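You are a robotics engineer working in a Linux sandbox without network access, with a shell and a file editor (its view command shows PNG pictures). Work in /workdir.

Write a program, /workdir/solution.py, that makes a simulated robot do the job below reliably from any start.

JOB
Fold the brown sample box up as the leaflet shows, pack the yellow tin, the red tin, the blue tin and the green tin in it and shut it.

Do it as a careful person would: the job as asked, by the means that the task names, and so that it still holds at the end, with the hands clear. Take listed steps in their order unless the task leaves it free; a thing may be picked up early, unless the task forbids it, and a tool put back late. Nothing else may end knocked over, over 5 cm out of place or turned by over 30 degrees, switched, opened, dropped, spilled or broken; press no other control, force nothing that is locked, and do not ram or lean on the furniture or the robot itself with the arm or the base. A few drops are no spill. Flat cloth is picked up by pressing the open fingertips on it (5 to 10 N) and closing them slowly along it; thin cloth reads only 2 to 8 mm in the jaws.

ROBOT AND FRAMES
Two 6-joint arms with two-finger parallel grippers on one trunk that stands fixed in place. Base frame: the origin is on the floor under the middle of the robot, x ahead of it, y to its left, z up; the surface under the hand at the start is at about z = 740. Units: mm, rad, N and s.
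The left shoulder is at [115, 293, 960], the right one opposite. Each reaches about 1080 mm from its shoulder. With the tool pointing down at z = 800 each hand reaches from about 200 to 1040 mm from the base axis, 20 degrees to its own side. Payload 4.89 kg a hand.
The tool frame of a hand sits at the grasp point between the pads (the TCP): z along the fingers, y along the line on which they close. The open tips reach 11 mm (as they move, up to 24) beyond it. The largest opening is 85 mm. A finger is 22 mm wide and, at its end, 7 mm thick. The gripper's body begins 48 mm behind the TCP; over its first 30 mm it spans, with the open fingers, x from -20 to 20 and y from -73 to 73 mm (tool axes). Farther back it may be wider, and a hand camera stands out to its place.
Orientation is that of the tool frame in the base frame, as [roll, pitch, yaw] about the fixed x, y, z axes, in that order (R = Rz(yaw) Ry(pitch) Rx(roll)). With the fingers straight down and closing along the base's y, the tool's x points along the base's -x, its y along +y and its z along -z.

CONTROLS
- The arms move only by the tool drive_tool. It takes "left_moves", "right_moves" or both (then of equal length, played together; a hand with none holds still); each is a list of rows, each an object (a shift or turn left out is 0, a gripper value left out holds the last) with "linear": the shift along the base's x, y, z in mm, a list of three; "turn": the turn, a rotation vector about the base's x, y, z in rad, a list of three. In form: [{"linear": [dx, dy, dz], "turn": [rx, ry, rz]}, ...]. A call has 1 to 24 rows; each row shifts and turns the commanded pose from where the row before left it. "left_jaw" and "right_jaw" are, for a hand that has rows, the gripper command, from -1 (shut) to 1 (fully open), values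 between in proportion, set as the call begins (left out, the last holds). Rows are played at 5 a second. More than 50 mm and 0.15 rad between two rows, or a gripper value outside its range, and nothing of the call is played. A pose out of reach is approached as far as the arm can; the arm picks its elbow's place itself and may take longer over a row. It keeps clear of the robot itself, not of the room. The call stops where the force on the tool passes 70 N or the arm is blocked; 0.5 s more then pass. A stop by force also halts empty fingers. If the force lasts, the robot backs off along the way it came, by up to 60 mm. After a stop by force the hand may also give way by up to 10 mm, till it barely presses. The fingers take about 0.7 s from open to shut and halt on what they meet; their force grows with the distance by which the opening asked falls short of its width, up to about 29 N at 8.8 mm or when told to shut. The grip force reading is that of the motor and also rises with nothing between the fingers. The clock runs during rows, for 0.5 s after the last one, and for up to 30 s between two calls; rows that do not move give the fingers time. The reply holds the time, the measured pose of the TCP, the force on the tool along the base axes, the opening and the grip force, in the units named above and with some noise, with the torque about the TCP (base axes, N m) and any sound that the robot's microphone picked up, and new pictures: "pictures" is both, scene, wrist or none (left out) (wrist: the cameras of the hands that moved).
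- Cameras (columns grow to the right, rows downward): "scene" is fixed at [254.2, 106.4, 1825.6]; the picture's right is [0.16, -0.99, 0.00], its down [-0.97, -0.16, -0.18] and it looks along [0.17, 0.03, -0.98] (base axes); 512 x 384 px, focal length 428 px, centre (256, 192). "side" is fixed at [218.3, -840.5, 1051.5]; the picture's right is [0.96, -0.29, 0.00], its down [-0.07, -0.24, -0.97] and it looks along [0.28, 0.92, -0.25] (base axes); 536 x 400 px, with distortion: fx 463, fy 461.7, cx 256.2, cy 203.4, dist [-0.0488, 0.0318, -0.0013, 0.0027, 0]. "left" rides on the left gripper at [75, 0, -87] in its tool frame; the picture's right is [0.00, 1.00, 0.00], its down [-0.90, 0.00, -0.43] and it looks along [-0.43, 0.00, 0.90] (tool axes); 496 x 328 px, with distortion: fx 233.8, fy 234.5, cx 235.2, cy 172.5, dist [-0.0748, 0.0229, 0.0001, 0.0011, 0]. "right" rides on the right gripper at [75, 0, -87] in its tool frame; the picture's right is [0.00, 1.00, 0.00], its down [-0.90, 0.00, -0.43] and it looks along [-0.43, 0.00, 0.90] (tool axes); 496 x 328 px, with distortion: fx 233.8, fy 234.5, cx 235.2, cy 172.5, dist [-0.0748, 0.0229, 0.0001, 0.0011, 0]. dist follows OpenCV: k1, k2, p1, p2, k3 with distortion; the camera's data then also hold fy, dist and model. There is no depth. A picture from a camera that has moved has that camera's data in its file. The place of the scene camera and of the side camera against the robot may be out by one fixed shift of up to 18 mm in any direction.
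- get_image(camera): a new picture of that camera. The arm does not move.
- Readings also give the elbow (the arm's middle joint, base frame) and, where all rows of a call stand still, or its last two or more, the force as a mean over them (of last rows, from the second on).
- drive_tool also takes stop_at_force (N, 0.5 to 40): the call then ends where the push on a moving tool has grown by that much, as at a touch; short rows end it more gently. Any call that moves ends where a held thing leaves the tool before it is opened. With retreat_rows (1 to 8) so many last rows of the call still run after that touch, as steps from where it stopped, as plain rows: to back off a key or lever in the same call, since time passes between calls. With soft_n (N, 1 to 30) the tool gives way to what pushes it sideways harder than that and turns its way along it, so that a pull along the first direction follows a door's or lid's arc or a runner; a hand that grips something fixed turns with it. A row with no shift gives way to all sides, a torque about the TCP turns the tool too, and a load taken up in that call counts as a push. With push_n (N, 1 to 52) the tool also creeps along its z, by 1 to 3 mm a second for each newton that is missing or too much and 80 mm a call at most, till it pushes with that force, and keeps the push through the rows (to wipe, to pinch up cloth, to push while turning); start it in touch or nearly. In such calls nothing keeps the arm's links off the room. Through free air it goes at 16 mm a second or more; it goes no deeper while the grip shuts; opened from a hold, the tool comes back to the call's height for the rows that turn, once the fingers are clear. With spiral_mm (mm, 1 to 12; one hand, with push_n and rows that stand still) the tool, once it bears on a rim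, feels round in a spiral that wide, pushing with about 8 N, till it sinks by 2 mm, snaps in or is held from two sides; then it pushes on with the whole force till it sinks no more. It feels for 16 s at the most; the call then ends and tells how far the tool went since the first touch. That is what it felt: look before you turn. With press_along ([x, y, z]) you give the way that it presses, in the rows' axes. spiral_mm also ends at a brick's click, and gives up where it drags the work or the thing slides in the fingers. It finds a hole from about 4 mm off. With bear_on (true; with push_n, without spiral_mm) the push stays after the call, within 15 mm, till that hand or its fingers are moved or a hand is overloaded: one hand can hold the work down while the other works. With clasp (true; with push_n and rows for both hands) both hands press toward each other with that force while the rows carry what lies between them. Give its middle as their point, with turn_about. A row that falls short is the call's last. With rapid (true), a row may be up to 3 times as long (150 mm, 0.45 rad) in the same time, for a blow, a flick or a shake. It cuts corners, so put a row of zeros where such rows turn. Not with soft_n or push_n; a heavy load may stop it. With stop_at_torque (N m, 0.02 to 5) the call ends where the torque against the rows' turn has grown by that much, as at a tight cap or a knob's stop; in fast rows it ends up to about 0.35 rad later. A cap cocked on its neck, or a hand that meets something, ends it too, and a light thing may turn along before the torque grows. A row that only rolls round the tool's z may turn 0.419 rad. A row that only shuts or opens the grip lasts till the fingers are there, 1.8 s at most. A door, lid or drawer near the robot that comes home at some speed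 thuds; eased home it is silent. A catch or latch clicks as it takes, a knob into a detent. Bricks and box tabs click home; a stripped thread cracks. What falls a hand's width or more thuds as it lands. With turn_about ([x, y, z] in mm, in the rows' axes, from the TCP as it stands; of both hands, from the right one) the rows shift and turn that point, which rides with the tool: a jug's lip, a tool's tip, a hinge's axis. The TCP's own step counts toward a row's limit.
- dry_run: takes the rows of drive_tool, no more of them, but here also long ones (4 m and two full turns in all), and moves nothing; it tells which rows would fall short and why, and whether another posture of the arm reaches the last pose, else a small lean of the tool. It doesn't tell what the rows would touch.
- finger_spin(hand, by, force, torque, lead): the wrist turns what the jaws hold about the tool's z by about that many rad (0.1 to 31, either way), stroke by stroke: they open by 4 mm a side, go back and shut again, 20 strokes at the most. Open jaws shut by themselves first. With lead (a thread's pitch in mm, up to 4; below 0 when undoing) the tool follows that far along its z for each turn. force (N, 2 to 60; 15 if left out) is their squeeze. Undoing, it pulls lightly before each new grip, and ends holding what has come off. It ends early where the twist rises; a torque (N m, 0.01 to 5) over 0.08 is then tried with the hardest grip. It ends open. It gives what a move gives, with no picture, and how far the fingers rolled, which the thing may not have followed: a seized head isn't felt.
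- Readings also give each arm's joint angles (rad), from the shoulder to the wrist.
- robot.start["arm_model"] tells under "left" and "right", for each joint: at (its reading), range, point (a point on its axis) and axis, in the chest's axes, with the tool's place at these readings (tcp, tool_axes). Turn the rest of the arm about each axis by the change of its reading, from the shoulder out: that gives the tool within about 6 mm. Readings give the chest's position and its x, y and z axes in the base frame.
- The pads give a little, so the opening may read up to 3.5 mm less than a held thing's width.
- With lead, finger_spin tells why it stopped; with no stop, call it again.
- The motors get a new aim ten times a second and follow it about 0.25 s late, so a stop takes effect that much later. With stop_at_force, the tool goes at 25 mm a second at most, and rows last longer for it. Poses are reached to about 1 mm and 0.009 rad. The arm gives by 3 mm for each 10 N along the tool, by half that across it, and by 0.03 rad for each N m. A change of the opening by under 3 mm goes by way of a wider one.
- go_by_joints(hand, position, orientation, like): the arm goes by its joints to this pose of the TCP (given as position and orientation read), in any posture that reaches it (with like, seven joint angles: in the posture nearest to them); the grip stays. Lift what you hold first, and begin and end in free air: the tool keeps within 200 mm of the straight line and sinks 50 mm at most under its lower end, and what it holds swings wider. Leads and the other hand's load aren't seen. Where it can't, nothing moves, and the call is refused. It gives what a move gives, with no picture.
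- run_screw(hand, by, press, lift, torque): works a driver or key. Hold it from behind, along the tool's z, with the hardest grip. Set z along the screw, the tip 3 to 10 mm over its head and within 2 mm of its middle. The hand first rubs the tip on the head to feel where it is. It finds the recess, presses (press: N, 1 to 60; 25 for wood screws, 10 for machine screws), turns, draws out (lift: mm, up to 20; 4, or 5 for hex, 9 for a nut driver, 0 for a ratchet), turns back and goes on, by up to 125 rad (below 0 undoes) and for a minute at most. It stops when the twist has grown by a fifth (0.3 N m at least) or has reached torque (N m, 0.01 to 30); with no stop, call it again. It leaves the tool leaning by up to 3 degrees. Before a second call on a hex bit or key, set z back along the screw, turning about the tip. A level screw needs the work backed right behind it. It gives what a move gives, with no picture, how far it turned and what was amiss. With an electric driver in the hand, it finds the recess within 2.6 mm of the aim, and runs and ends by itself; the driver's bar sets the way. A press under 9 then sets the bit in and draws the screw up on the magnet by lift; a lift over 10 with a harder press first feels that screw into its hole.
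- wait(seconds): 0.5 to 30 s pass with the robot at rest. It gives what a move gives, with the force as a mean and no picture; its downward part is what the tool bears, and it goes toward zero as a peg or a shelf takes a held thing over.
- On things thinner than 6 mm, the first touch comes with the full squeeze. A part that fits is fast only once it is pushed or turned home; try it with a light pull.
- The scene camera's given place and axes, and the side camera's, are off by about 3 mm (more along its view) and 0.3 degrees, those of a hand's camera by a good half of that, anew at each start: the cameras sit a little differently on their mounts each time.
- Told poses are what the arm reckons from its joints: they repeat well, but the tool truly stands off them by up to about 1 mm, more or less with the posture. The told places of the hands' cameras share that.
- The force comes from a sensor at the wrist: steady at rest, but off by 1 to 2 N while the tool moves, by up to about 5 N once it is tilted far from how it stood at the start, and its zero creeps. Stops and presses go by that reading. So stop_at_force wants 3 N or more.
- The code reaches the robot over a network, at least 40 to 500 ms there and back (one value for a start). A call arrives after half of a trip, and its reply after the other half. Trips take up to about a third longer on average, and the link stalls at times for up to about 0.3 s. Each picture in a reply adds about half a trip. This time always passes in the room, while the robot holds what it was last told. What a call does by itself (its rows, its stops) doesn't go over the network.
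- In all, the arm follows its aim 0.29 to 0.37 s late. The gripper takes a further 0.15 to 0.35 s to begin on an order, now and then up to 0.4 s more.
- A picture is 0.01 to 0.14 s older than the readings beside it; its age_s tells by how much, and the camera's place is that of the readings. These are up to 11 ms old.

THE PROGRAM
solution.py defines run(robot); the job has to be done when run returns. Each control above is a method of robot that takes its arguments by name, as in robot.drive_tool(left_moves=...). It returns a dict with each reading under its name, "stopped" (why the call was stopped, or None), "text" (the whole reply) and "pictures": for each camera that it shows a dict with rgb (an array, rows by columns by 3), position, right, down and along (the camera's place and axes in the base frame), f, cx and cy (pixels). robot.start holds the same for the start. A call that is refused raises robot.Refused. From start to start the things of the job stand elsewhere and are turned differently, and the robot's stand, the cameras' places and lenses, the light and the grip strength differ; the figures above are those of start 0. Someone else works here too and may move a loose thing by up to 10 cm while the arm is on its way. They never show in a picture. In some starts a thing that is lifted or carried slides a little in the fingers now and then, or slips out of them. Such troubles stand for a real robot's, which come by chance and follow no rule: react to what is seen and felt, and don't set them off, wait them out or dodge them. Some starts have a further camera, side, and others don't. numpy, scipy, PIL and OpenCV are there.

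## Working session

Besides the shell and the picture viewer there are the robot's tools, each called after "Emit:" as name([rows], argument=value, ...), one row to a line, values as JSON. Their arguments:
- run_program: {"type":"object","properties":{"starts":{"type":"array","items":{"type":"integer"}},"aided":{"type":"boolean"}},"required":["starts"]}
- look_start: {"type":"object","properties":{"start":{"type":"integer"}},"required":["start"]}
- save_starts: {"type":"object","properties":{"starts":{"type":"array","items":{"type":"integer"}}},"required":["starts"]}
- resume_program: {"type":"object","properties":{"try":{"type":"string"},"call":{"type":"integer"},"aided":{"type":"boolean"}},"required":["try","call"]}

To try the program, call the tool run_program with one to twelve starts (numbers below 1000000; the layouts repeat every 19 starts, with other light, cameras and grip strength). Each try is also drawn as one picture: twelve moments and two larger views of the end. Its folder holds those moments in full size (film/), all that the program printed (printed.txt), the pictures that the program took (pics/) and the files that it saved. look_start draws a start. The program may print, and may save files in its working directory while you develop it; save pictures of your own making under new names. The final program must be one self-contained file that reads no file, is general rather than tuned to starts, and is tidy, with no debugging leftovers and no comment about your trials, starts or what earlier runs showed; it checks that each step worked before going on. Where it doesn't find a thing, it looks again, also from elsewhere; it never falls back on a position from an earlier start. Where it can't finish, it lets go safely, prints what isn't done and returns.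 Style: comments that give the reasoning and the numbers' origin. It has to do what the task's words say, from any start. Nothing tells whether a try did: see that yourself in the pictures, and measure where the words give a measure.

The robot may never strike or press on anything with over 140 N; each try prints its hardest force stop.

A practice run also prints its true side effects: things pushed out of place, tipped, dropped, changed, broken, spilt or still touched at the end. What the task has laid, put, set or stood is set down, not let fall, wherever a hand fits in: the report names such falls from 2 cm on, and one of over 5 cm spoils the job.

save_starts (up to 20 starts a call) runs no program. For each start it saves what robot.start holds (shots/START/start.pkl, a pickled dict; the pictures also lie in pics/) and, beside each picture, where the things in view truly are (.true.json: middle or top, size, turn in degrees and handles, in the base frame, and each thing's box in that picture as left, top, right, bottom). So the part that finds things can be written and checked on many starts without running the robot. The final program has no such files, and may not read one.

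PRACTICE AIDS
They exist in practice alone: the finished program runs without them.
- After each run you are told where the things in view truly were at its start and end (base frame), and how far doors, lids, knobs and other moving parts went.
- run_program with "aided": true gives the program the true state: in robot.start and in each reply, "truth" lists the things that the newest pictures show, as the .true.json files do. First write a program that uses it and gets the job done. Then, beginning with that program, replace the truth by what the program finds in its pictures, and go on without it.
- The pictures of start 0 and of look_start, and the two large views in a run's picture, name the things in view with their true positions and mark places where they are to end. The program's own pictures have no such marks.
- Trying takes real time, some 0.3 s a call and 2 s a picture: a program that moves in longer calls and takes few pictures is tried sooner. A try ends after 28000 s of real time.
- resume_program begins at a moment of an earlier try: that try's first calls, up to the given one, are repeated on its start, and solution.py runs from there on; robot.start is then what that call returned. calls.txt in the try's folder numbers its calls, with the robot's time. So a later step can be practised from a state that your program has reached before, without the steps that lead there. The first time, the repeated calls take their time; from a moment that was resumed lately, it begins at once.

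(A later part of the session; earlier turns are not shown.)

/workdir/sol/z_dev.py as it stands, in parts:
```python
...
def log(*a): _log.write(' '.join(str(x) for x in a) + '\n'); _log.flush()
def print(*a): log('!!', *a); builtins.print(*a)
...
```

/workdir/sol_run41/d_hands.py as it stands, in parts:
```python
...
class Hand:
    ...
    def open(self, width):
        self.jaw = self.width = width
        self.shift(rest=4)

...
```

Emit:
run_program(starts=[100,101,102,103,104,105,106,107,108,109], aided=true)

```text
start 100: the program ran to its end; ended at 199 s after 108 calls; force stops 0; side effects: none; picture: runs/042_start100/film.png
truly, at the start (base frame, mm): brown sample box middle [555.0, -56.0, 741.0], turned -165.0 degrees; yellow tin middle [383.0, 279.0, 754.0], turned -125.0 degrees; brown sample box inside top [556.0, -58.0, 743.0], turned -165.0 degrees; red tin middle [453.0, 277.0, 754.0], turned -111.0 degrees; blue tin middle [516.0, 243.0, 754.0], turned -97.0 degrees; green tin middle [587.0, 241.0, 754.0], turned -83.0 degrees; sample box leaflet middle [824.0, -142.0, 873.0], turned -88.0 degrees; brown sample box left back ear middle [687.0, -116.0, 741.0], turned to 0.0 degrees (shut 90.0, open 0.0); brown sample box back wall middle [580.0, -146.0, 741.0], turned to -0.0 degrees (shut 90.0, open 0.0); brown sample box left lid wing middle [701.0, -207.0, 741.0], turned to 0.0 degrees (shut 90.0, open 0.0); brown sample box left side middle [662.0, -27.0, 741.0], turned to 0.0 degrees (shut 90.0, open 0.0); brown sample box lid middle [604.0, -231.0, 741.0], turned to 0.0 degrees (shut 90.0, open 0.0); brown sample box right back ear middle [474.0, -175.0, 741.0], turned to 0.0 degrees (shut 90.0, open 0.0);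 brown sample box lid flap middle [626.0, -311.0, 741.0], turned to 0.0 degrees (shut 90.0, open 0.0); brown sample box right lid wing middle [508.0, -261.0, 741.0], turned to 0.0 degrees (shut 90.0, open 0.0); brown sample box right side middle [449.0, -86.0, 741.0], turned to 0.0 degrees (shut 90.0, open 0.0)
truly, at the end (base frame, mm): brown sample box middle [555.0, -56.0, 741.0], turned -165.0 degrees; yellow tin middle [587.0, -86.0, 753.0], turned 169.0 degrees; brown sample box inside top [556.0, -58.0, 743.0], turned -165.0 degrees; red tin middle [524.0, -85.0, 753.0], turned 179.0 degrees; blue tin middle [588.0, -35.0, 753.0], turned -166.0 degrees; green tin middle [523.0, -36.0, 753.0], turned 142.0 degrees; sample tray middle [485.0, 260.0, 744.0], turned -105.0 degrees; brown sample box right lid wing middle [508.0, -261.0, 741.0], turned to 0.0 degrees (shut 90.0, open 0.0); brown sample box lid flap middle [626.0, -311.0, 741.0], turned to 0.0 degrees (shut 90.0, open 0.0); brown sample box inner wall middle [516.0, 86.0, 742.0], turned to -0.0 degrees (shut 90.0, open 0.0); brown sample box right back ear middle [474.0, -175.0, 742.0], turned to 0.0 degrees (shut 90.0, open 0.0); brown sample box lid middle [604.0, -231.0, 741.0], turned to -0.0 degrees (shut 90.0, open 0.0); brown sample box wall top middle [523.0, 60.0, 742.0], turned to -0.0 degrees (shut 90.0, open 0.0); brown sample box front wall middle [531.0, 34.0, 742.0], turned to 0.0 degrees (shut 90.0, open 0.0); brown sample box back wall middle [580.0, -146.0, 741.0], turned to 0.0 degrees (shut 90.0, open 0.0); brown sample box right front ear middle [424.0, 6.0, 742.0], turned to 0.0 degrees (shut 90.0, open 0.0)
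truly, parts that move: brown sample box left back ear turns from 90 (shut) to 0 (open) degrees: 0 at the start, 0 to 0 on the way, 0 at the end; brown sample box back wall turns from 90 (shut) to 0 (open) degrees: -0 at the start, -0 to -0 on the way, 0 at the end; brown sample box left lid wing turns from 90 (shut) to 0 (open) degrees: 0 at the start, 0 to 0 on the way, 0 at the end; brown sample box left side turns from 90 (shut) to 0 (open) degrees: 0 at the start, 0 to 0 on the way, 0 at the end; brown sample box lid turns from 90 (shut) to 0 (open) degrees: 0 at the start, 0 to 0 on the way, -0 at the end; brown sample box right back ear turns from 90 (shut) to 0 (open) degrees: 0 at the start, 0 to 0 on the way, 0 at the end; brown sample box lid flap turns from 90 (shut) to 0 (open) degrees: 0 at the start, 0 to 0 on the way, 0 at the end; brown sample box right lid wing turns from 90 (shut) to 0 (open) degrees: 0 at the start, 0 to 0 on the way, 0 at the end
done

start 101: the program ran to its end; ended at 209 s after 108 calls; force stops 0; side effects: none; picture: runs/042_start101/film.png
truly, at the start (base frame, mm): brown sample box middle [482.0, -109.0, 741.0], turned 161.0 degrees; yellow tin middle [391.0, 212.0, 754.0], turned -123.0 degrees; brown sample box inside top [481.0, -111.0, 743.0], turned 161.0 degrees; red tin middle [461.0, 212.0, 754.0], turned -109.0 degrees; blue tin middle [525.0, 181.0, 754.0], turned -95.0 degrees; green tin middle [596.0, 181.0, 754.0], turned -81.0 degrees; sample tray middle [493.0, 196.0, 744.0], turned -103.0 degrees; brown sample box left back ear middle [557.0, -232.0, 741.0], turned to 0.0 degrees (shut 90.0, open 0.0); brown sample box left side middle [586.0, -144.0, 741.0], turned to 0.0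 degrees (shut 90.0, open 0.0); brown sample box back wall middle [452.0, -197.0, 741.0], turned to -0.0 degrees (shut 90.0, open 0.0); brown sample box left lid wing middle [518.0, -315.0, 741.0], turned to 0.0 degrees (shut 90.0, open 0.0); brown sample box left front ear middle [617.0, -54.0, 741.0], turned to -0.0 degrees (shut 90.0, open 0.0); brown sample box lid middle [424.0, -281.0, 741.0], turned to 0.0 degrees (shut 90.0, open 0.0); sample box leaflet middle [849.0, -145.0, 873.0], turned -89.0 degrees; brown sample box front wall middle [511.0, -21.0, 741.0], turned to -0.0 degrees (shut 90.0, open 0.0); checked towel middle [776.0, 193.0, 760.0], its own corners [[819.0, 74.0, 741.0], [868.0, 129.0, 741.0], [669.0, 291.0, 743.0], [787.0, 185.0, 785.0]], 22% lying open
truly, at the end (base frame, mm): brown sample box middle [482.0, -109.0, 741.0], turned 161.0 degrees; yellow tin middle [513.0, -136.0, 753.0], turned 179.0 degrees; brown sample box inside top [481.0, -111.0, 743.0], turned 161.0 degrees; red tin middle [450.0, -137.0, 753.0], turned -172.0 degrees; blue tin middle [513.0, -86.0, 753.0], turned -158.0 degrees; green tin middle [450.0, -88.0, 753.0], turned 151.0 degrees; sample tray middle [493.0, 196.0, 744.0], turned -103.0 degrees; brown sample box lid flap middle [397.0, -360.0, 741.0], turned to 0.0 degrees (shut 90.0, open 0.0); brown sample box left lid wing middle [518.0, -315.0, 742.0], turned to 0.0 degrees (shut 90.0, open 0.0); brown sample box lid middle [424.0, -281.0, 742.0], turned to -0.0 degrees (shut 90.0, open 0.0); brown sample box inner wall middle [529.0, 31.0, 742.0], turned to -0.0 degrees (shut 90.0, open 0.0); brown sample box right front ear middle [407.0, 16.0, 742.0], turned to -0.0 degrees (shut 90.0, open 0.0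); brown sample box left back ear middle [557.0, -232.0, 742.0], turned to 0.0 degrees (shut 90.0, open 0.0); brown sample box wall top middle [520.0, 5.0, 742.0], turned to -0.0 degrees (shut 90.0, open 0.0); brown sample box right lid wing middle [328.0, -252.0, 742.0], turned to -0.0 degrees (shut 90.0, open 0.0); brown sample box back wall middle [452.0, -197.0, 741.0], turned to 0.0 degrees (shut 90.0, open 0.0)
truly, parts that move: brown sample box left back ear turns from 90 (shut) to 0 (open) degrees: 0 at the start, 0 to 0 on the way, 0 at the end; brown sample box left side turns from 90 (shut) to 0 (open) degrees: 0 at the start, 0 to 0 on the way, 0 at the end; brown sample box back wall turns from 90 (shut) to 0 (open) degrees: -0 at the start, -0 to -0 on the way, 0 at the end; brown sample box left lid wing turns from 90 (shut) to 0 (open) degrees: 0 at the start, 0 to 0 on the way, 0 at the end; brown sample box left front ear turns from 90 (shut) to 0 (open) degrees: -0 at the start, -0 to -0 on the way, 0 at the end; brown sample box lid turns from 90 (shut) to 0 (open) degrees: 0 at the start, 0 to 0 on the way, -0 at the end; brown sample box front wall turns from 90 (shut) to 0 (open) degrees: -0 at the start, -0 to -0 on the way, 0 at the end; brown sample box lid flap turns from 90 (shut) to 0 (open) degrees: 0 at the start, 0 to 0 on the way, 0 at the end
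done

start 102: the program ran to its end; ended at 174 s after 106 calls; force stops 0; side effects: none; picture: runs/042_start102/film.png
truly, at the start (base frame, mm): brown sample box middle [417.0, -208.0, 741.0], turned 152.0 degrees; yellow tin middle [373.0, 172.0, 754.0], turned -122.0 degrees; brown sample box inside top [416.0, -209.0, 743.0], turned 152.0 degrees; red tin middle [444.0, 174.0, 754.0], turned -108.0 degrees; blue tin middle [508.0, 144.0, 754.0], turned -94.0 degrees; green tin middle [579.0, 145.0, 754.0], turned -80.0 degrees; checked towel middle [776.0, 143.0, 760.0], its own corners [[819.0, 24.0, 741.0], [868.0, 79.0, 741.0], [669.0, 241.0, 743.0], [787.0, 135.0, 785.0]], 22% lying open; brown sample box left front ear middle [559.0, -175.0, 741.0], turned to -0.0 degrees (shut 90.0, open 0.0); brown sample box left side middle [515.0, -259.0, 741.0], turned to -0.0 degrees (shut 90.0, open 0.0); brown sample box front wall middle [460.0, -125.0, 741.0], turned to -0.0 degrees (shut 90.0, open 0.0); brown sample box wall top middle [473.0, -101.0, 741.0], turned to -0.0 degrees (shut 90.0, open 0.0); brown sample box left back ear middle [472.0, -341.0, 741.0], turned to 0.0 degrees (shut 90.0, open 0.0); brown sample box inner wall middle [486.0, -77.0, 741.0], turned to -0.0 degrees (shut 90.0, open 0.0); sample box leaflet middle [846.0, -217.0, 873.0], turned -108.0 degrees; sample tray middle [476.0, 159.0, 744.0], turned -102.0 degrees; brown sample box back wall middle [374.0, -290.0, 741.0], turned to -0.0 degrees (shut 90.0, open 0.0)
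truly, at the end (base frame, mm): brown sample box middle [417.0, -208.0, 741.0], turned 152.0 degrees; yellow tin middle [449.0, -237.0, 753.0], turned -174.0 degrees; brown sample box inside top [416.0, -209.0, 743.0], turned 152.0 degrees; red tin middle [386.0, -238.0, 753.0], turned -168.0 degrees; blue tin middle [449.0, -187.0, 753.0], turned -152.0 degrees; green tin middle [385.0, -189.0, 753.0], turned 149.0 degrees; sample tray middle [476.0, 159.0, 744.0], turned -102.0 degrees; brown sample box left lid wing middle [420.0, -417.0, 742.0], turned to 0.0 degrees (shut 90.0, open 0.0); brown sample box left back ear middle [472.0, -341.0, 742.0], turned to 0.0 degrees (shut 90.0, open 0.0); brown sample box inner wall middle [486.0, -77.0, 742.0], turned to -0.0 degrees (shut 90.0, open 0.0); brown sample box lid flap middle [294.0, -442.0, 741.0], turned to 0.0 degrees (shut 90.0, open 0.0); brown sample box lid middle [333.0, -368.0, 742.0], turned to -0.0 degrees (shut 90.0, open 0.0); brown sample box wall top middle [473.0, -101.0, 742.0], turned to -0.0 degrees (shut 90.0, open 0.0); brown sample box right front ear middle [363.0, -72.0, 742.0], turned to -0.0 degrees (shut 90.0, open 0.0); brown sample box front wall middle [460.0, -125.0, 742.0], turned to 0.0 degrees (shut 90.0, open 0.0); brown sample box back wall middle [374.0, -290.0, 741.0], turned to 0.0 degrees (shut 90.0, open 0.0)
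truly, parts that move: brown sample box left front ear turns from 90 (shut) to 0 (open) degrees: -0 at the start, -0 to -0 on the way, 0 at the end; brown sample box left side turns from 90 (shut) to 0 (open) degrees: -0 at the start, -0 to -0 on the way, 0 at the end; brown sample box front wall turns from 90 (shut) to 0 (open) degrees: -0 at the start, -0 to -0 on the way, 0 at the end; brown sample box wall top turns from 90 (shut) to 0 (open) degrees: -0 at the start, -0 to -0 on the way, -0 at the end; brown sample box left back ear turns from 90 (shut) to 0 (open) degrees: 0 at the start, 0 to 0 on the way, 0 at the end; brown sample box inner wall turns from 90 (shut) to 0 (open) degrees: -0 at the start, -0 to -0 on the way, -0 at the end; brown sample box back wall turns from 90 (shut) to 0 (open) degrees: -0 at the start, -0 to -0 on the way, 0 at the end; brown sample box left lid wing turns from 90 (shut) to 0 (open) degrees: 0 at the start, 0 to 0 on the way, 0 at the end
done

start 103: the program ran to its end; ended at 228 s after 120 calls; force stops 0; side effects: none; picture: runs/042_start103/film.png
truly, at the start (base frame, mm): brown sample box middle [425.0, -185.0, 741.0], turned 176.0 degrees; yellow tin middle [393.0, 136.0, 754.0], turned -98.0 degrees; brown sample box inside top [425.0, -186.0, 743.0], turned 176.0 degrees; red tin middle [458.0, 166.0, 754.0], turned -84.0 degrees; blue tin middle [528.0, 165.0, 754.0], turned -70.0 degrees; green tin middle [593.0, 195.0, 754.0], turned -56.0 degrees; sample box leaflet middle [793.0, -244.0, 873.0], turned -88.0 degrees; brown sample box left back ear middle [529.0, -285.0, 741.0], turned to 0.0 degrees (shut 90.0, open 0.0); brown sample box left side middle [536.0, -192.0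, 741.0], turned to 0.0 degrees (shut 90.0, open 0.0); brown sample box left lid wing middle [513.0, -375.0, 741.0], turned to 0.0 degrees (shut 90.0, open 0.0); brown sample box left front ear middle [542.0, -97.0, 741.0], turned to -0.0 degrees (shut 90.0, open 0.0); brown sample box back wall middle [419.0, -278.0, 741.0], turned to -0.0 degrees (shut 90.0, open 0.0); brown sample box lid middle [413.0, -366.0, 741.0], turned to 0.0 degrees (shut 90.0, open 0.0); sample tray middle [493.0, 165.0, 744.0], turned -78.0 degrees; brown sample box front wall middle [432.0, -92.0, 741.0], turned to -0.0 degrees (shut 90.0, open 0.0); yellow t-shirt middle [761.0, -580.0, 775.0], its own corners (two of the hem, then the upper outer ends) [[842.0, -585.0, 742.0], [766.0, -603.0, 741.0], [745.0, -482.0, 741.0], [822.0, -653.0, 743.0]], the middle of its top edge [669.0, -527.0, 742.0], 17% lying open
truly, at the end (base frame, mm): brown sample box middle [425.0, -185.0, 741.0], turned 176.0 degrees; yellow tin middle [460.0, -210.0, 753.0], turned -148.0 degrees; brown sample box inside top [425.0, -186.0, 743.0], turned 176.0 degrees; red tin middle [393.0, -213.0, 753.0], turned -141.0 degrees; blue tin middle [457.0, -163.0, 753.0], turned -132.0 degrees; green tin middle [393.0, -163.0, 753.0], turned 165.0 degrees; brown sample box lid flap middle [408.0, -449.0, 741.0], turned to 0.0 degrees (shut 90.0, open 0.0); sample tray middle [493.0, 165.0, 744.0], turned -78.0 degrees; brown sample box left lid wing middle [513.0, -375.0, 742.0], turned to 0.0 degrees (shut 90.0, open 0.0); brown sample box lid middle [413.0, -366.0, 742.0], turned to -0.0 degrees (shut 90.0, open 0.0); brown sample box inner wall middle [435.0, -37.0, 742.0], turned to -0.0 degrees (shut 90.0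, open 0.0); brown sample box wall top middle [434.0, -64.0, 742.0], turned to -0.0 degrees (shut 90.0, open 0.0); brown sample box right lid wing middle [313.0, -362.0, 742.0], turned to -0.0 degrees (shut 90.0, open 0.0); brown sample box left back ear middle [529.0, -285.0, 742.0], turned to 0.0 degrees (shut 90.0, open 0.0); brown sample box back wall middle [419.0, -278.0, 741.0], turned to 0.0 degrees (shut 90.0, open 0.0); brown sample box front wall middle [432.0, -92.0, 741.0], turned to 0.0 degrees (shut 90.0, open 0.0)
truly, parts that move: brown sample box left back ear turns from 90 (shut) to 0 (open) degrees: 0 at the start, 0 to 0 on the way, 0 at the end; brown sample box left side turns from 90 (shut) to 0 (open) degrees: 0 at the start, 0 to 0 on the way, 0 at the end; brown sample box left lid wing turns from 90 (shut) to 0 (open) degrees: 0 at the start, 0 to 0 on the way, 0 at the end; brown sample box left front ear turns from 90 (shut) to 0 (open) degrees: -0 at the start, -0 to -0 on the way, 0 at the end; brown sample box back wall turns from 90 (shut) to 0 (open) degrees: -0 at the start, -0 to -0 on the way, 0 at the end; brown sample box lid turns from 90 (shut) to 0 (open) degrees: 0 at the start, 0 to 0 on the way, -0 at the end; brown sample box front wall turns from 90 (shut) to 0 (open) degrees: -0 at the start, -0 to -0 on the way, 0 at the end; brown sample box lid flap turns from 90 (shut) to 0 (open) degrees: 0 at the start, 0 to 0 on the way, 0 at the end
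Trying to green back: the green tin is not to be seen
done

start 104: the program ran to its end; ended at 170 s after 110 calls; force stops 0; side effects: none; picture: runs/042_start104/film.png
truly, at the start (base frame, mm): brown sample box middle [501.0, -57.0, 741.0], turned -173.0 degrees; yellow tin middle [304.0, 227.0, 754.0], turned -103.0 degrees; brown sample box inside top [501.0, -59.0, 743.0], turned -173.0 degrees; red tin middle [371.0, 252.0, 754.0], turned -89.0 degrees; blue tin middle [441.0, 245.0, 754.0], turned -75.0 degrees; green tin middle [508.0, 270.0, 754.0], turned -61.0 degrees; checked towel middle [726.0, 293.0, 760.0], its own corners [[769.0, 174.0, 741.0], [818.0, 229.0, 741.0], [619.0, 391.0, 743.0], [737.0, 285.0, 785.0]], 22% lying open; sample box leaflet middle [807.0, -71.0, 873.0], turned -74.0 degrees; brown sample box left side middle [611.0, -44.0, 741.0], turned to 0.0 degrees (shut 90.0, open 0.0); brown sample box left back ear middle [622.0, -136.0, 741.0], turned to 0.0 degrees (shut 90.0, open 0.0); brown sample box back wall middle [512.0, -149.0, 741.0], turned to -0.0 degrees (shut 90.0, open 0.0); brown sample box left front ear middle [599.0, 51.0, 741.0], turned to -0.0 degrees (shut 90.0, open 0.0); brown sample box front wall middle [490.0, 36.0, 741.0], turned to -0.0 degrees (shut 90.0, open 0.0); brown sample box left lid wing middle [622.0, -228.0, 741.0], turned to 0.0 degrees (shut 90.0, open 0.0); brown sample box wall top middle [486.0, 63.0, 741.0], turned to -0.0 degrees (shut 90.0, open 0.0); brown sample box lid middle [523.0, -237.0, 741.0], turned to 0.0 degrees (shut 90.0, open 0.0)
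truly, at the end (base frame, mm): brown sample box middle [501.0, -57.0, 741.0], turned -173.0 degrees; yellow tin middle [535.0, -83.0, 753.0], turned -154.0 degrees; brown sample box inside top [501.0, -59.0, 743.0], turned -173.0 degrees; red tin middle [469.0, -87.0, 753.0], turned -150.0 degrees; blue tin middle [533.0, -37.0, 753.0], turned -140.0 degrees; green tin middle [469.0, -37.0, 753.0], turned 169.0 degrees; brown sample box lid flap middle [533.0, -320.0, 741.0], turned to 0.0 degrees (shut 90.0, open 0.0); sample tray middle [406.0, 249.0, 744.0], turned -83.0 degrees; brown sample box right lid wing middle [424.0, -252.0, 741.0], turned to 0.0 degrees (shut 90.0, open 0.0); brown sample box lid middle [523.0, -237.0, 741.0], turned to -0.0 degrees (shut 90.0, open 0.0); brown sample box inner wall middle [483.0, 90.0, 742.0], turned to -0.0 degrees (shut 90.0, open 0.0); brown sample box wall top middle [486.0, 63.0, 742.0], turned to -0.0 degrees (shut 90.0, open 0.0); brown sample box left lid wing middle [622.0, -228.0, 742.0], turned to 0.0 degrees (shut 90.0, open 0.0); brown sample box right back ear middle [402.0, -162.0, 742.0], turned to 0.0 degrees (shut 90.0, open 0.0); brown sample box back wall middle [512.0, -149.0, 741.0], turned to 0.0 degrees (shut 90.0, open 0.0); brown sample box front wall middle [490.0, 36.0, 742.0], turned to 0.0 degrees (shut 90.0, open 0.0)
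truly, parts that move: brown sample box left side turns from 90 (shut) to 0 (open) degrees: 0 at the start, 0 to 0 on the way, 0 at the end; brown sample box left back ear turns from 90 (shut) to 0 (open) degrees: 0 at the start, 0 to 0 on the way, 0 at the end; brown sample box back wall turns from 90 (shut) to 0 (open) degrees: -0 at the start, -0 to -0 on the way, 0 at the end; brown sample box left front ear turns from 90 (shut) to 0 (open) degrees: -0 at the start, -0 to -0 on the way, 0 at the end; brown sample box front wall turns from 90 (shut) to 0 (open) degrees: -0 at the start, -0 to -0 on the way, 0 at the end; brown sample box left lid wing turns from 90 (shut) to 0 (open) degrees: 0 at the start, 0 to 0 on the way, 0 at the end; brown sample box wall top turns from 90 (shut) to 0 (open) degrees: -0 at the start, -0 to -0 on the way, -0 at the end; brown sample box lid turns from 90 (shut) to 0 (open) degrees: 0 at the start, 0 to 0 on the way, -0 at the end
done

start 105: the program ran to its end; ended at 167 s after 108 calls; force stops 0; side effects: none; picture: runs/042_start105/film.png
truly, at the start (base frame, mm): brown sample box middle [425.0, -120.0, 741.0], turned -148.0 degrees; yellow tin middle [304.0, 288.0, 754.0], turned -116.0 degrees; brown sample box inside top [426.0, -122.0, 743.0], turned -148.0 degrees; red tin middle [374.0, 297.0, 754.0], turned -102.0 degrees; blue tin middle [442.0, 275.0, 754.0], turned -88.0 degrees; green tin middle [512.0, 284.0, 754.0], turned -73.0 degrees; sample box leaflet middle [775.0, -135.0, 873.0], turned -79.0 degrees; brown sample box left back ear middle [568.0, -141.0, 741.0], turned to 0.0 degrees (shut 90.0, open 0.0); brown sample box left side middle [519.0, -62.0, 741.0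], turned to 0.0 degrees (shut 90.0, open 0.0); brown sample box left lid wing middle [607.0, -225.0, 741.0], turned to 0.0 degrees (shut 90.0, open 0.0); brown sample box left front ear middle [469.0, 19.0, 741.0], turned to -0.0 degrees (shut 90.0, open 0.0); brown sample box back wall middle [474.0, -200.0, 741.0], turned to -0.0 degrees (shut 90.0, open 0.0); checked towel middle [726.0, 243.0, 760.0], its own corners [[769.0, 124.0, 741.0], [818.0, 179.0, 741.0], [619.0, 341.0, 743.0], [737.0, 235.0, 785.0]], 22% lying open; sample tray middle [408.0, 286.0, 744.0], turned -95.0 degrees; brown sample box lid middle [520.0, -274.0, 741.0], turned to 0.0 degrees (shut 90.0, open 0.0); brown sample box front wall middle [376.0, -41.0, 741.0], turned to -0.0 degrees (shut 90.0, open 0.0)
truly, at the end (base frame, mm): brown sample box middle [425.0, -120.0, 741.0], turned -148.0 degrees; yellow tin middle [457.0, -150.0, 753.0], turned -177.0 degrees; brown sample box inside top [426.0, -122.0, 743.0], turned -148.0 degrees; red tin middle [393.0, -149.0, 753.0], turned -171.0 degrees; blue tin middle [457.0, -99.0, 753.0], turned -156.0 degrees; green tin middle [393.0, -100.0, 753.0], turned 147.0 degrees; brown sample box right lid wing middle [437.0, -329.0, 741.0], turned to 0.0 degrees (shut 90.0, open 0.0); brown sample box lid flap middle [564.0, -346.0, 741.0], turned to 0.0 degrees (shut 90.0, open 0.0); sample tray middle [408.0, 286.0, 744.0], turned -95.0 degrees; brown sample box lid middle [520.0, -274.0, 741.0], turned to -0.0 degrees (shut 90.0, open 0.0); brown sample box left front ear middle [469.0, 19.0, 742.0], turned to 0.0 degrees (shut 90.0, open 0.0); brown sample box right back ear middle [380.0, -257.0, 742.0], turned to 0.0 degrees (shut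 90.0, open 0.0); brown sample box inner wall middle [348.0, 6.0, 742.0], turned to -0.0 degrees (shut 90.0, open 0.0); brown sample box back wall middle [474.0, -200.0, 741.0], turned to 0.0 degrees (shut 90.0, open 0.0); yellow t-shirt middle [711.0, -480.0, 775.0], its own corners (two of the hem, then the upper outer ends) [[792.0, -485.0, 742.0], [716.0, -503.0, 741.0], [695.0, -382.0, 741.0], [772.0, -553.0, 743.0]], the middle of its top edge [619.0, -427.0, 742.0], 17% lying open; brown sample box wall top middle [362.0, -17.0, 742.0], turned to -0.0 degrees (shut 90.0, open 0.0)
truly, parts that move: brown sample box left back ear turns from 90 (shut) to 0 (open) degrees: 0 at the start, 0 to 0 on the way, 0 at the end; brown sample box left side turns from 90 (shut) to 0 (open) degrees: 0 at the start, 0 to 0 on the way, 0 at the end; brown sample box left lid wing turns from 90 (shut) to 0 (open) degrees: 0 at the start, 0 to 0 on the way, 0 at the end; brown sample box left front ear turns from 90 (shut) to 0 (open) degrees: -0 at the start, -0 to -0 on the way, 0 at the end; brown sample box back wall turns from 90 (shut) to 0 (open) degrees: -0 at the start, -0 to -0 on the way, 0 at the end; brown sample box lid turns from 90 (shut) to 0 (open) degrees: 0 at the start, 0 to 0 on the way, -0 at the end; brown sample box front wall turns from 90 (shut) to 0 (open) degrees: -0 at the start, -0 to -0 on the way, 0 at the end; brown sample box right lid wing turns from 90 (shut) to 0 (open) degrees: 0 at the start, 0 to 0 on the way, 0 at the end
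done

start 106: the program ran to its end; ended at 201 s after 110 calls; force stops 0; side effects: none; picture: runs/042_start106/film.png
truly, at the start (base frame, mm): brown sample box middle [557.0, -168.0, 741.0], turned -176.0 degrees; yellow tin middle [402.0, 31.0, 754.0], turned -21.0 degrees; brown sample box inside top [557.0, -170.0, 743.0], turned -176.0 degrees; red tin middle [387.0, 101.0, 754.0], turned -7.0 degrees; blue tin middle [403.0, 169.0, 754.0], turned 7.0 degrees; green tin middle [388.0, 239.0, 754.0], turned 21.0 degrees; brown sample box back wall middle [563.0, -261.0, 741.0], turned to -0.0 degrees (shut 90.0, open 0.0); brown sample box lid middle [569.0, -349.0, 741.0], turned to 0.0 degrees (shut 90.0, open 0.0); brown sample box left back ear middle [673.0, -253.0, 741.0], turned to 0.0 degrees (shut 90.0, open 0.0); brown sample box left lid wing middle [669.0, -345.0, 741.0], turned to 0.0 degrees (shut 90.0, open 0.0); brown sample box right back ear middle [453.0, -268.0, 741.0], turned to 0.0 degrees (shut 90.0, open 0.0); brown sample box left side middle [667.0, -160.0, 741.0], turned to 0.0 degrees (shut 90.0, open 0.0); brown sample box right lid wing middle [469.0, -358.0, 741.0], turned to 0.0 degrees (shut 90.0, open 0.0); checked towel middle [826.0, 193.0, 760.0], its own corners [[869.0, 74.0, 741.0], [918.0, 129.0, 741.0], [719.0, 291.0, 743.0], [837.0, 185.0, 785.0]], 22% lying open; brown sample box lid flap middle [574.0, -432.0, 741.0], turned to 0.0 degrees (shut 90.0, open 0.0); brown sample box right side middle [446.0, -175.0, 741.0], turned to 0.0 degrees (shut 90.0, open 0.0)
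truly, at the end (base frame, mm): brown sample box middle [557.0, -168.0, 741.0], turned -176.0 degrees; yellow tin middle [589.0, -194.0, 753.0], turned -62.0 degrees; brown sample box inside top [557.0, -170.0, 743.0], turned -176.0 degrees; red tin middle [524.0, -194.0, 753.0], turned -52.0 degrees; blue tin middle [588.0, -144.0, 753.0], turned -46.0 degrees; green tin middle [524.0, -146.0, 753.0], turned -108.0 degrees; sample tray middle [395.0, 135.0, 744.0], turned -1.0 degrees; brown sample box right lid wing middle [469.0, -358.0, 742.0], turned to 0.0 degrees (shut 90.0, open 0.0); brown sample box lid flap middle [574.0, -432.0, 741.0], turned to 0.0 degrees (shut 90.0, open 0.0); brown sample box lid middle [569.0, -349.0, 742.0], turned to -0.0 degrees (shut 90.0, open 0.0); brown sample box inner wall middle [547.0, -21.0, 742.0], turned to -0.0 degrees (shut 90.0, open 0.0); brown sample box right back ear middle [453.0, -268.0, 742.0], turned to 0.0 degrees (shut 90.0, open 0.0); brown sample box wall top middle [548.0, -47.0, 742.0], turned to -0.0 degrees (shut 90.0, open 0.0); brown sample box right front ear middle [440.0, -81.0, 742.0], turned to 0.0 degrees (shut 90.0, open 0.0); brown sample box back wall middle [563.0, -261.0, 741.0], turned to 0.0 degrees (shut 90.0, open 0.0); brown sample box front wall middle [550.0, -75.0, 742.0], turned to 0.0 degrees (shut 90.0, open 0.0)
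truly, parts that move: brown sample box back wall turns from 90 (shut) to 0 (open) degrees: -0 at the start, -0 to -0 on the way, 0 at the end; brown sample box lid turns from 90 (shut) to 0 (open) degrees: 0 at the start, 0 to 0 on the way, -0 at the end; brown sample box left back ear turns from 90 (shut) to 0 (open) degrees: 0 at the start, 0 to 0 on the way, 0 at the end; brown sample box left lid wing turns from 90 (shut) to 0 (open) degrees: 0 at the start, 0 to 0 on the way, 0 at the end; brown sample box right back ear turns from 90 (shut) to 0 (open) degrees: 0 at the start, 0 to 0 on the way, 0 at the end; brown sample box left side turns from 90 (shut) to 0 (open) degrees: 0 at the start, 0 to 0 on the way, 0 at the end; brown sample box right lid wing turns from 90 (shut) to 0 (open) degrees: 0 at the start, 0 to 0 on the way, 0 at the end; brown sample box lid flap turns from 90 (shut) to 0 (open) degrees: 0 at the start, 0 to 0 on the way, 0 at the end
done

start 107: the program ran to its end; ended at 183 s after 112 calls; force stops 0; side effects: none; picture: runs/042_start107/film.png
truly, at the start (base frame, mm): brown sample box middle [352.0, -167.0, 741.0], turned 176.0 degrees; yellow tin middle [333.0, 205.0, 754.0], turned -150.0 degrees; brown sample box inside top [352.0, -169.0, 743.0], turned 176.0 degrees; red tin middle [396.0, 172.0, 754.0], turned -136.0 degrees; blue tin middle [438.0, 116.0, 754.0], turned -122.0 degrees; green tin middle [502.0, 84.0, 754.0], turned -108.0 degrees; sample box leaflet middle [710.0, -230.0, 873.0], turned -90.0 degrees; checked towel middle [726.0, 143.0, 760.0], its own corners [[769.0, 24.0, 741.0], [818.0, 79.0, 741.0], [619.0, 241.0, 743.0], [737.0, 135.0, 785.0]], 22% lying open;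 brown sample box left side middle [462.0, -174.0, 741.0], turned to -0.0 degrees (shut 90.0, open 0.0); brown sample box left back ear middle [456.0, -267.0, 741.0], turned to 0.0 degrees (shut 90.0, open 0.0); brown sample box left front ear middle [468.0, -80.0, 741.0], turned to -0.0 degrees (shut 90.0, open 0.0); brown sample box left lid wing middle [439.0, -357.0, 741.0], turned to 0.0 degrees (shut 90.0, open 0.0); brown sample box back wall middle [346.0, -260.0, 741.0], turned to -0.0 degrees (shut 90.0, open 0.0); brown sample box front wall middle [358.0, -74.0, 741.0], turned to -0.0 degrees (shut 90.0, open 0.0); brown sample box wall top middle [360.0, -47.0, 741.0], turned to -0.0 degrees (shut 90.0, open 0.0); brown sample box inner wall middle [361.0, -20.0, 741.0], turned to 0.0 degrees (shut 90.0, open 0.0)
truly, at the end (base frame, mm): brown sample box middle [352.0, -167.0, 741.0], turned 176.0 degrees; yellow tin middle [384.0, -196.0, 753.0], turned 157.0 degrees; brown sample box inside top [352.0, -169.0, 743.0], turned 176.0 degrees; red tin middle [320.0, -196.0, 753.0], turned 171.0 degrees; blue tin middle [384.0, -147.0, 753.0], turned -173.0 degrees; green tin middle [320.0, -149.0, 753.0], turned 135.0 degrees; sample tray middle [417.0, 144.0, 744.0], turned -130.0 degrees; brown sample box left lid wing middle [439.0, -357.0, 742.0], turned to 0.0 degrees (shut 90.0, open 0.0); brown sample box lid flap middle [334.0, -431.0, 741.0], turned to 0.0 degrees (shut 90.0, open 0.0); brown sample box lid middle [340.0, -348.0, 742.0], turned to -0.0 degrees (shut 90.0, open 0.0); brown sample box inner wall middle [362.0, -20.0, 742.0], turned to -0.0 degrees (shut 90.0, open 0.0); brown sample box left back ear middle [456.0, -267.0, 742.0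], turned to 0.0 degrees (shut 90.0, open 0.0); brown sample box wall top middle [360.0, -47.0, 742.0], turned to -0.0 degrees (shut 90.0, open 0.0); brown sample box left front ear middle [468.0, -80.0, 742.0], turned to 0.0 degrees (shut 90.0, open 0.0); brown sample box back wall middle [346.0, -260.0, 741.0], turned to 0.0 degrees (shut 90.0, open 0.0); brown sample box front wall middle [358.0, -74.0, 742.0], turned to 0.0 degrees (shut 90.0, open 0.0)
truly, parts that move: brown sample box left side turns from 90 (shut) to 0 (open) degrees: -0 at the start, -0 to -0 on the way, 0 at the end; brown sample box left back ear turns from 90 (shut) to 0 (open) degrees: 0 at the start, 0 to 0 on the way, 0 at the end; brown sample box left front ear turns from 90 (shut) to 0 (open) degrees: -0 at the start, -0 to -0 on the way, 0 at the end; brown sample box left lid wing turns from 90 (shut) to 0 (open) degrees: 0 at the start, 0 to 0 on the way, 0 at the end; brown sample box back wall turns from 90 (shut) to 0 (open) degrees: -0 at the start, -0 to -0 on the way, 0 at the end; brown sample box front wall turns from 90 (shut) to 0 (open) degrees: -0 at the start, -0 to -0 on the way, 0 at the end; brown sample box wall top turns from 90 (shut) to 0 (open) degrees: -0 at the start, -0 to -0 on the way, -0 at the end; brown sample box inner wall turns from 90 (shut) to 0 (open) degrees: 0 at the start, 0 to 0 on the way, -0 at the end
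done

start 108: the program ran to its end; ended at 191 s after 116 calls; force stops 0; side effects: none; picture: runs/042_start108/film.png
truly, at the start (base frame, mm): brown sample box middle [496.0, -197.0, 741.0], turned -164.0 degrees; yellow tin middle [410.0, 172.0, 754.0], turned -139.0 degrees; brown sample box inside top [496.0, -199.0, 743.0], turned -164.0 degrees; red tin middle [478.0, 152.0, 754.0], turned -125.0 degrees; blue tin middle [531.0, 105.0, 754.0], turned -111.0 degrees; green tin middle [599.0, 85.0, 754.0], turned -97.0 degrees; brown sample box left back ear middle [628.0, -255.0, 741.0], turned to 0.0 degrees (shut 90.0, open 0.0); brown sample box left lid wing middle [644.0, -345.0, 741.0], turned to 0.0 degrees (shut 90.0, open 0.0); checked towel middle [776.0, 143.0, 760.0], its own corners [[819.0, 24.0, 741.0], [868.0, 79.0, 741.0], [669.0, 241.0, 743.0], [787.0, 135.0, 785.0]], 22% lying open; brown sample box back wall middle [522.0, -287.0, 741.0], turned to -0.0 degrees (shut 90.0, open 0.0); brown sample box lid middle [547.0, -371.0, 741.0], turned to -0.0 degrees (shut 90.0, open 0.0); brown sample box left side middle [602.0, -166.0, 741.0], turned to 0.0 degrees (shut 90.0, open 0.0); sample box leaflet middle [877.0, -208.0, 873.0], turned -100.0 degrees; sample tray middle [505.0, 129.0, 744.0], turned -119.0 degrees; brown sample box lid flap middle [571.0, -451.0, 741.0], turned to 0.0 degrees (shut 90.0, open 0.0); brown sample box right lid wing middle [452.0, -402.0, 741.0], turned to 0.0 degrees (shut 90.0, open 0.0)
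truly, at the end (base frame, mm): brown sample box middle [496.0, -197.0, 741.0], turned -164.0 degrees; yellow tin middle [529.0, -228.0, 753.0], turned 166.0 degrees; brown sample box inside top [496.0, -199.0, 743.0], turned -164.0 degrees; red tin middle [464.0, -228.0, 753.0], turned 178.0 degrees; blue tin middle [528.0, -177.0, 753.0], turned -167.0 degrees; green tin middle [464.0, -178.0, 753.0], turned 151.0 degrees; sample tray middle [505.0, 129.0, 744.0], turned -119.0 degrees; brown sample box right lid wing middle [452.0, -402.0, 742.0], turned to 0.0 degrees (shut 90.0, open 0.0); brown sample box lid flap middle [571.0, -451.0, 741.0], turned to 0.0 degrees (shut 90.0, open 0.0); brown sample box lid middle [547.0, -371.0, 742.0], turned to -0.0 degrees (shut 90.0, open 0.0); brown sample box inner wall middle [454.0, -56.0, 742.0], turned to -0.0 degrees (shut 90.0, open 0.0); brown sample box right back ear middle [416.0, -317.0, 742.0], turned to 0.0 degrees (shut 90.0, open 0.0); brown sample box wall top middle [462.0, -81.0, 742.0], turned to -0.0 degrees (shut 90.0, open 0.0); brown sample box left front ear middle [575.0, -75.0, 742.0], turned to -0.0 degrees (shut 90.0, open 0.0); brown sample box back wall middle [522.0, -287.0, 741.0], turned to 0.0 degrees (shut 90.0, open 0.0); brown sample box front wall middle [469.0, -108.0, 742.0], turned to 0.0 degrees (shut 90.0, open 0.0)
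truly, parts that move: brown sample box left back ear turns from 90 (shut) to 0 (open) degrees: 0 at the start, 0 to 0 on the way, 0 at the end; brown sample box left lid wing turns from 90 (shut) to 0 (open) degrees: 0 at the start, 0 to 0 on the way, 0 at the end; brown sample box back wall turns from 90 (shut) to 0 (open) degrees: -0 at the start, -0 to -0 on the way, 0 at the end; brown sample box lid turns from 90 (shut) to 0 (open) degrees: -0 at the start, -0 to -0 on the way, -0 at the end; brown sample box left side turns from 90 (shut) to 0 (open) degrees: 0 at the start, 0 to 0 on the way, 0 at the end; brown sample box lid flap turns from 90 (shut) to 0 (open) degrees: 0 at the start, 0 to 0 on the way, 0 at the end; brown sample box right lid wing turns from 90 (shut) to 0 (open) degrees: 0 at the start, 0 to 0 on the way, 0 at the end; brown sample box right back ear turns from 90 (shut) to 0 (open) degrees: 0 at the start, 0 to 0 on the way, 0 at the end
done

start 109: the program ran to its end; ended at 252 s after 134 calls; force stops 0; side effects: none; picture: runs/042_start109/film.png
truly, at the start (base frame, mm): brown sample box middle [391.0, -167.0, 741.0], turned 159.0 degrees; yellow tin middle [462.0, 201.0, 754.0], turned 73.0 degrees; brown sample box inside top [391.0, -168.0, 743.0], turned 159.0 degrees; red tin middle [394.0, 182.0, 754.0], turned 87.0 degrees; blue tin middle [324.0, 194.0, 754.0], turned 101.0 degrees; green tin middle [256.0, 175.0, 754.0], turned 115.0 degrees; sample box leaflet middle [703.0, -215.0, 873.0], turned -92.0 degrees; brown sample box left front ear middle [528.0, -117.0, 741.0], turned to -0.0 degrees (shut 90.0, open 0.0); brown sample box inner wall middle [444.0, -29.0, 741.0], turned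 to 0.0 degrees (shut 90.0, open 0.0); brown sample box wall top middle [434.0, -54.0, 741.0], turned to -0.0 degrees (shut 90.0, open 0.0); brown sample box front wall middle [425.0, -79.0, 741.0], turned to -0.0 degrees (shut 90.0, open 0.0); brown sample box left side middle [495.0, -206.0, 741.0], turned to 0.0 degrees (shut 90.0, open 0.0); brown sample box left back ear middle [462.0, -293.0, 741.0], turned to 0.0 degrees (shut 90.0, open 0.0); brown sample box right front ear middle [322.0, -39.0, 741.0], turned to -0.0 degrees (shut 90.0, open 0.0); checked towel middle [676.0, 143.0, 760.0], its own corners [[719.0, 24.0, 741.0], [768.0, 79.0, 741.0], [569.0, 241.0, 743.0], [687.0, 135.0, 785.0]], 22% lying open; brown sample box back wall middle [358.0, -254.0, 741.0], turned to -0.0 degrees (shut 90.0, open 0.0)
truly, at the end (base frame, mm): brown sample box middle [391.0, -167.0, 741.0], turned 159.0 degrees; yellow tin middle [424.0, -193.0, 753.0], turned 11.0 degrees; brown sample box inside top [391.0, -168.0, 743.0], turned 159.0 degrees; red tin middle [359.0, -193.0, 753.0], turned 30.0 degrees; blue tin middle [424.0, -144.0, 753.0], turned 51.0 degrees; green tin middle [359.0, -144.0, 753.0], turned 9.0 degrees; brown sample box left lid wing middle [420.0, -374.0, 742.0], turned to 0.0 degrees (shut 90.0, open 0.0); sample tray middle [359.0, 188.0, 744.0], turned 93.0 degrees; brown sample box inner wall middle [444.0, -29.0, 742.0], turned to -0.0 degrees (shut 90.0, open 0.0); brown sample box left back ear middle [462.0, -293.0, 742.0], turned to 0.0 degrees (shut 90.0, open 0.0); brown sample box lid flap middle [298.0, -414.0, 741.0], turned to 0.0 degrees (shut 90.0, open 0.0); brown sample box lid middle [327.0, -336.0, 742.0], turned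 to -0.0 degrees (shut 90.0, open 0.0); yellow t-shirt middle [661.0, -580.0, 775.0], its own corners (two of the hem, then the upper outer ends) [[742.0, -585.0, 742.0], [666.0, -603.0, 741.0], [645.0, -482.0, 741.0], [722.0, -653.0, 743.0]], the middle of its top edge [569.0, -527.0, 742.0], 17% lying open; brown sample box wall top middle [434.0, -54.0, 742.0], turned to -0.0 degrees (shut 90.0, open 0.0); checked towel middle [676.0, 143.0, 760.0], its own corners [[719.0, 24.0, 741.0], [768.0, 79.0, 741.0], [569.0, 241.0, 743.0], [687.0, 135.0, 785.0]], 22% lying open; brown sample box front wall middle [425.0, -79.0, 742.0], turned to 0.0 degrees (shut 90.0, open 0.0)
truly, parts that move: brown sample box left front ear turns from 90 (shut) to 0 (open) degrees: -0 at the start, -0 to -0 on the way, -0 at the end; brown sample box inner wall turns from 90 (shut) to 0 (open) degrees: 0 at the start, 0 to 0 on the way, -0 at the end; brown sample box wall top turns from 90 (shut) to 0 (open) degrees: -0 at the start, -0 to -0 on the way, -0 at the end; brown sample box front wall turns from 90 (shut) to 0 (open) degrees: -0 at the start, -0 to -0 on the way, 0 at the end; brown sample box left side turns from 90 (shut) to 0 (open) degrees: 0 at the start, 0 to 0 on the way, 0 at the end; brown sample box left back ear turns from 90 (shut) to 0 (open) degrees: 0 at the start, 0 to 0 on the way, 0 at the end; brown sample box right front ear turns from 90 (shut) to 0 (open) degrees: -0 at the start, -0 to -0 on the way, -0 at the end; brown sample box back wall turns from 90 (shut) to 0 (open) degrees: -0 at the start, -0 to -0 on the way, 0 at the end
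Trying to carry green: the green tin is not to be seen
Trying to green back: the green tin is not where it was seen
done
```

```bash
cd /workdir
python - <<'EOF'
import re,glob,collections,numpy as np
S=collections.defaultdict(list)
for f in sorted(glob.glob('runs/042_*/log.txt')):
    for l in open(f):
        m=re.match(r'  miss #(\d+) (\w+) (\S+) \[(.*?)\] T ?(.*)',l)
        if m:
            v=np.array(m.group(4).split(),float); t=np.array(m.group(5).strip('[] \n').split() or [0,0,0],float)
            S[m.group(2)].append((float(m.group(3)),f[13:17],int(m.group(1)),v.tolist(),t.tolist()))
for c,v in S.items():
    print(c,len(v),np.percentile([x[0] for x in v],[5,25,50]).round(2)); 
    for x in v:
        if x[0]<.78 or np.hypot(*x[3])>3.5: print('    ',x)
EOF
grep -h "left-tool\|heard" runs/042_*/log.txt | head; for s in 103 109; do grep -B6 -A3 "^!! Try" runs/042_start$s/log.txt | grep "tins\|!!\|miss" | cut -c1-200; done
```

```text
yellow 42 [0.48 0.8  0.87]
     (0.59, 't100', 10, [1.5, -19.5], [0.0, 1.0, -74.0])
     (0.77, 't100', 17, [1.5, 1.5], [0.0, 2.0, -13.0])
     (0.77, 't101', 10, [3.0, 3.0], [2.0, 0.0, -75.0])
     (0.43, 't101', 17, [27.0, 19.5], [1.0, -1.0, -13.0])
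     (0.93, 't103', 14, [3.0, 3.0], [0.0, 0.0, -13.0])
     (0.87, 't104', 14, [3.0, 3.0], [1.0, 2.0, -13.0])
     (0.76, 't105', 14, [1.5, 3.0], [0.0, 2.0, -13.0])
     (0.43, 't105', 17, [21.0, 27.0], [0.0, 2.0, -13.0])
     (0.77, 't108', 14, [1.5, 1.5], [-1.0, 3.0, -13.0])
     (0.47, 't108', 17, [27.0, 16.5], [-1.0, 3.0, -13.0])
red 40 [0.8  0.88 0.93]
     (0.8, 't101', 28, [3.0, 3.0], [1.0, 0.0, -75.0])
blue 40 [0.8  0.9  0.92]
     (0.75, 't105', 42, [1.5, 1.5], [0.0, 0.0, -75.0])
     (0.75, 't105', 46, [0.0, 1.5], [0.0, 1.0, -13.0])
green 125 [0.7  0.82 0.89]
     (0.84, 't100', 64, [4.5, 1.5], [0.0, 0.0, -13.0])
     (0.64, 't100', 86, [3.0, -1.5], [-1.0, 1.0, -10.0])
     (0.77, 't100', 100, [3.0, -1.5], [-1.0, 2.0, -71.0])
     (0.82, 't101', 62, [3.0, 3.0], [1.0, -1.0, -75.0])
     (0.71, 't101', 84, [1.5, -3.0], [1.0, -2.0, -10.0])
     (0.74, 't101', 100, [0.0, -1.5], [0.0, 0.0, -71.0])
     (0.75, 't101', 104, [0.0, 3.0], [0.0, 1.0, -13.0])
     (0.77, 't102', 98, [-1.5, -1.5], [0.0, 3.0, -70.0])
     (0.2, 't104', 58, [-27.0, -9.0], [78.5, 21.5, -14.0])
     (0.9, 't104', 68, [3.0, 3.0], [1.0, 0.0, -75.0])
     (0.76, 't104', 90, [1.5, 0.0], [0.0, 1.0, -10.0])
     (0.11, 't105', 54, [-27.0, -12.0], [63.5, 25.5, -14.0])
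     (0.7, 't105', 64, [1.5, 1.5], [0.0, 1.0, -71.0])
     (0.71, 't105', 68, [1.5, 1.5], [0.0, 0.0, -13.0])
     (0.74, 't105', 82, [0.0, 1.5], [0.0, 1.0, -73.0])
     (0.71, 't105', 100, [0.0, 0.0], [0.0, 3.0, -71.0])
     (0.73, 't105', 104, [-1.5, 3.0], [0.0, 2.0, -13.0])
     (0.57, 't106', 86, [1.5, -3.0], [1.0, -2.0, -10.0])
     (0.72, 't107', 88, [1.5, -3.0], [0.0, 2.0, -10.0])
     (0.85, 't108', 68, [1.5, 4.5], [0.0, 5.0, -13.0])
     (0.77, 't108', 88, [1.5, 1.5], [0.0, 2.0, -74.0])
     (0.66, 't108', 92, [1.5, -1.5], [0.0, 2.0, -10.0])
     (0.77, 't108', 108, [0.0, 0.0], [-1.0, 3.0, -71.0])
     (0.76, 't109', 98, [-1.5, 1.5], [-1.0, -1.0, -13.0])
     (0.46, 't109', 108, [0.0, 21.0], [21.0, 68.0, -10.0])
  tins #96 left yellow [ 32.5 -27. ] err [ 2.5  2.  13. ] red [-33.5 -28.5] err [ 1.5  0.5 13. ] blue [29.5 21. ] err [ 2.5  1.  13. ]
  tins #98 left yellow [ 34.  -25.5] err [ 1.   0.5 13. ] red [-33.5 -28.5] err [ 1.5  0.5 13. ] blue [29.5 21. ] err [ 2.5  1.  13. ]
  tins #100 left
!! Trying to green back: the green tin is not to be seen
  tins #58 left yellow [ 32. -24.] err [ 1. -2. 13.] red [-32.5 -24. ] err [ 0.5 -2.  13. ] blue [32. 24.] err [ 1. -1. 13.]
  tins #60 left yellow [ 33.5 -24. ] err [-0.5 -2.  13. ] red [-31. -24.] err [-1. -2. 13.] blue [33.5 25.5] err [-0.5 -2.5 13. ]
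  tins #62 left
!! Trying to carry green: the green tin is not to be seen
  tins #106 left green [191.   3.] err [-1.  0. 10.]
  miss #108 green 0.46 [ 0. 21.] T [ 21.  68. -10.]
  tins #110 left
!! Trying to green back: the green tin is not where it was seen
```

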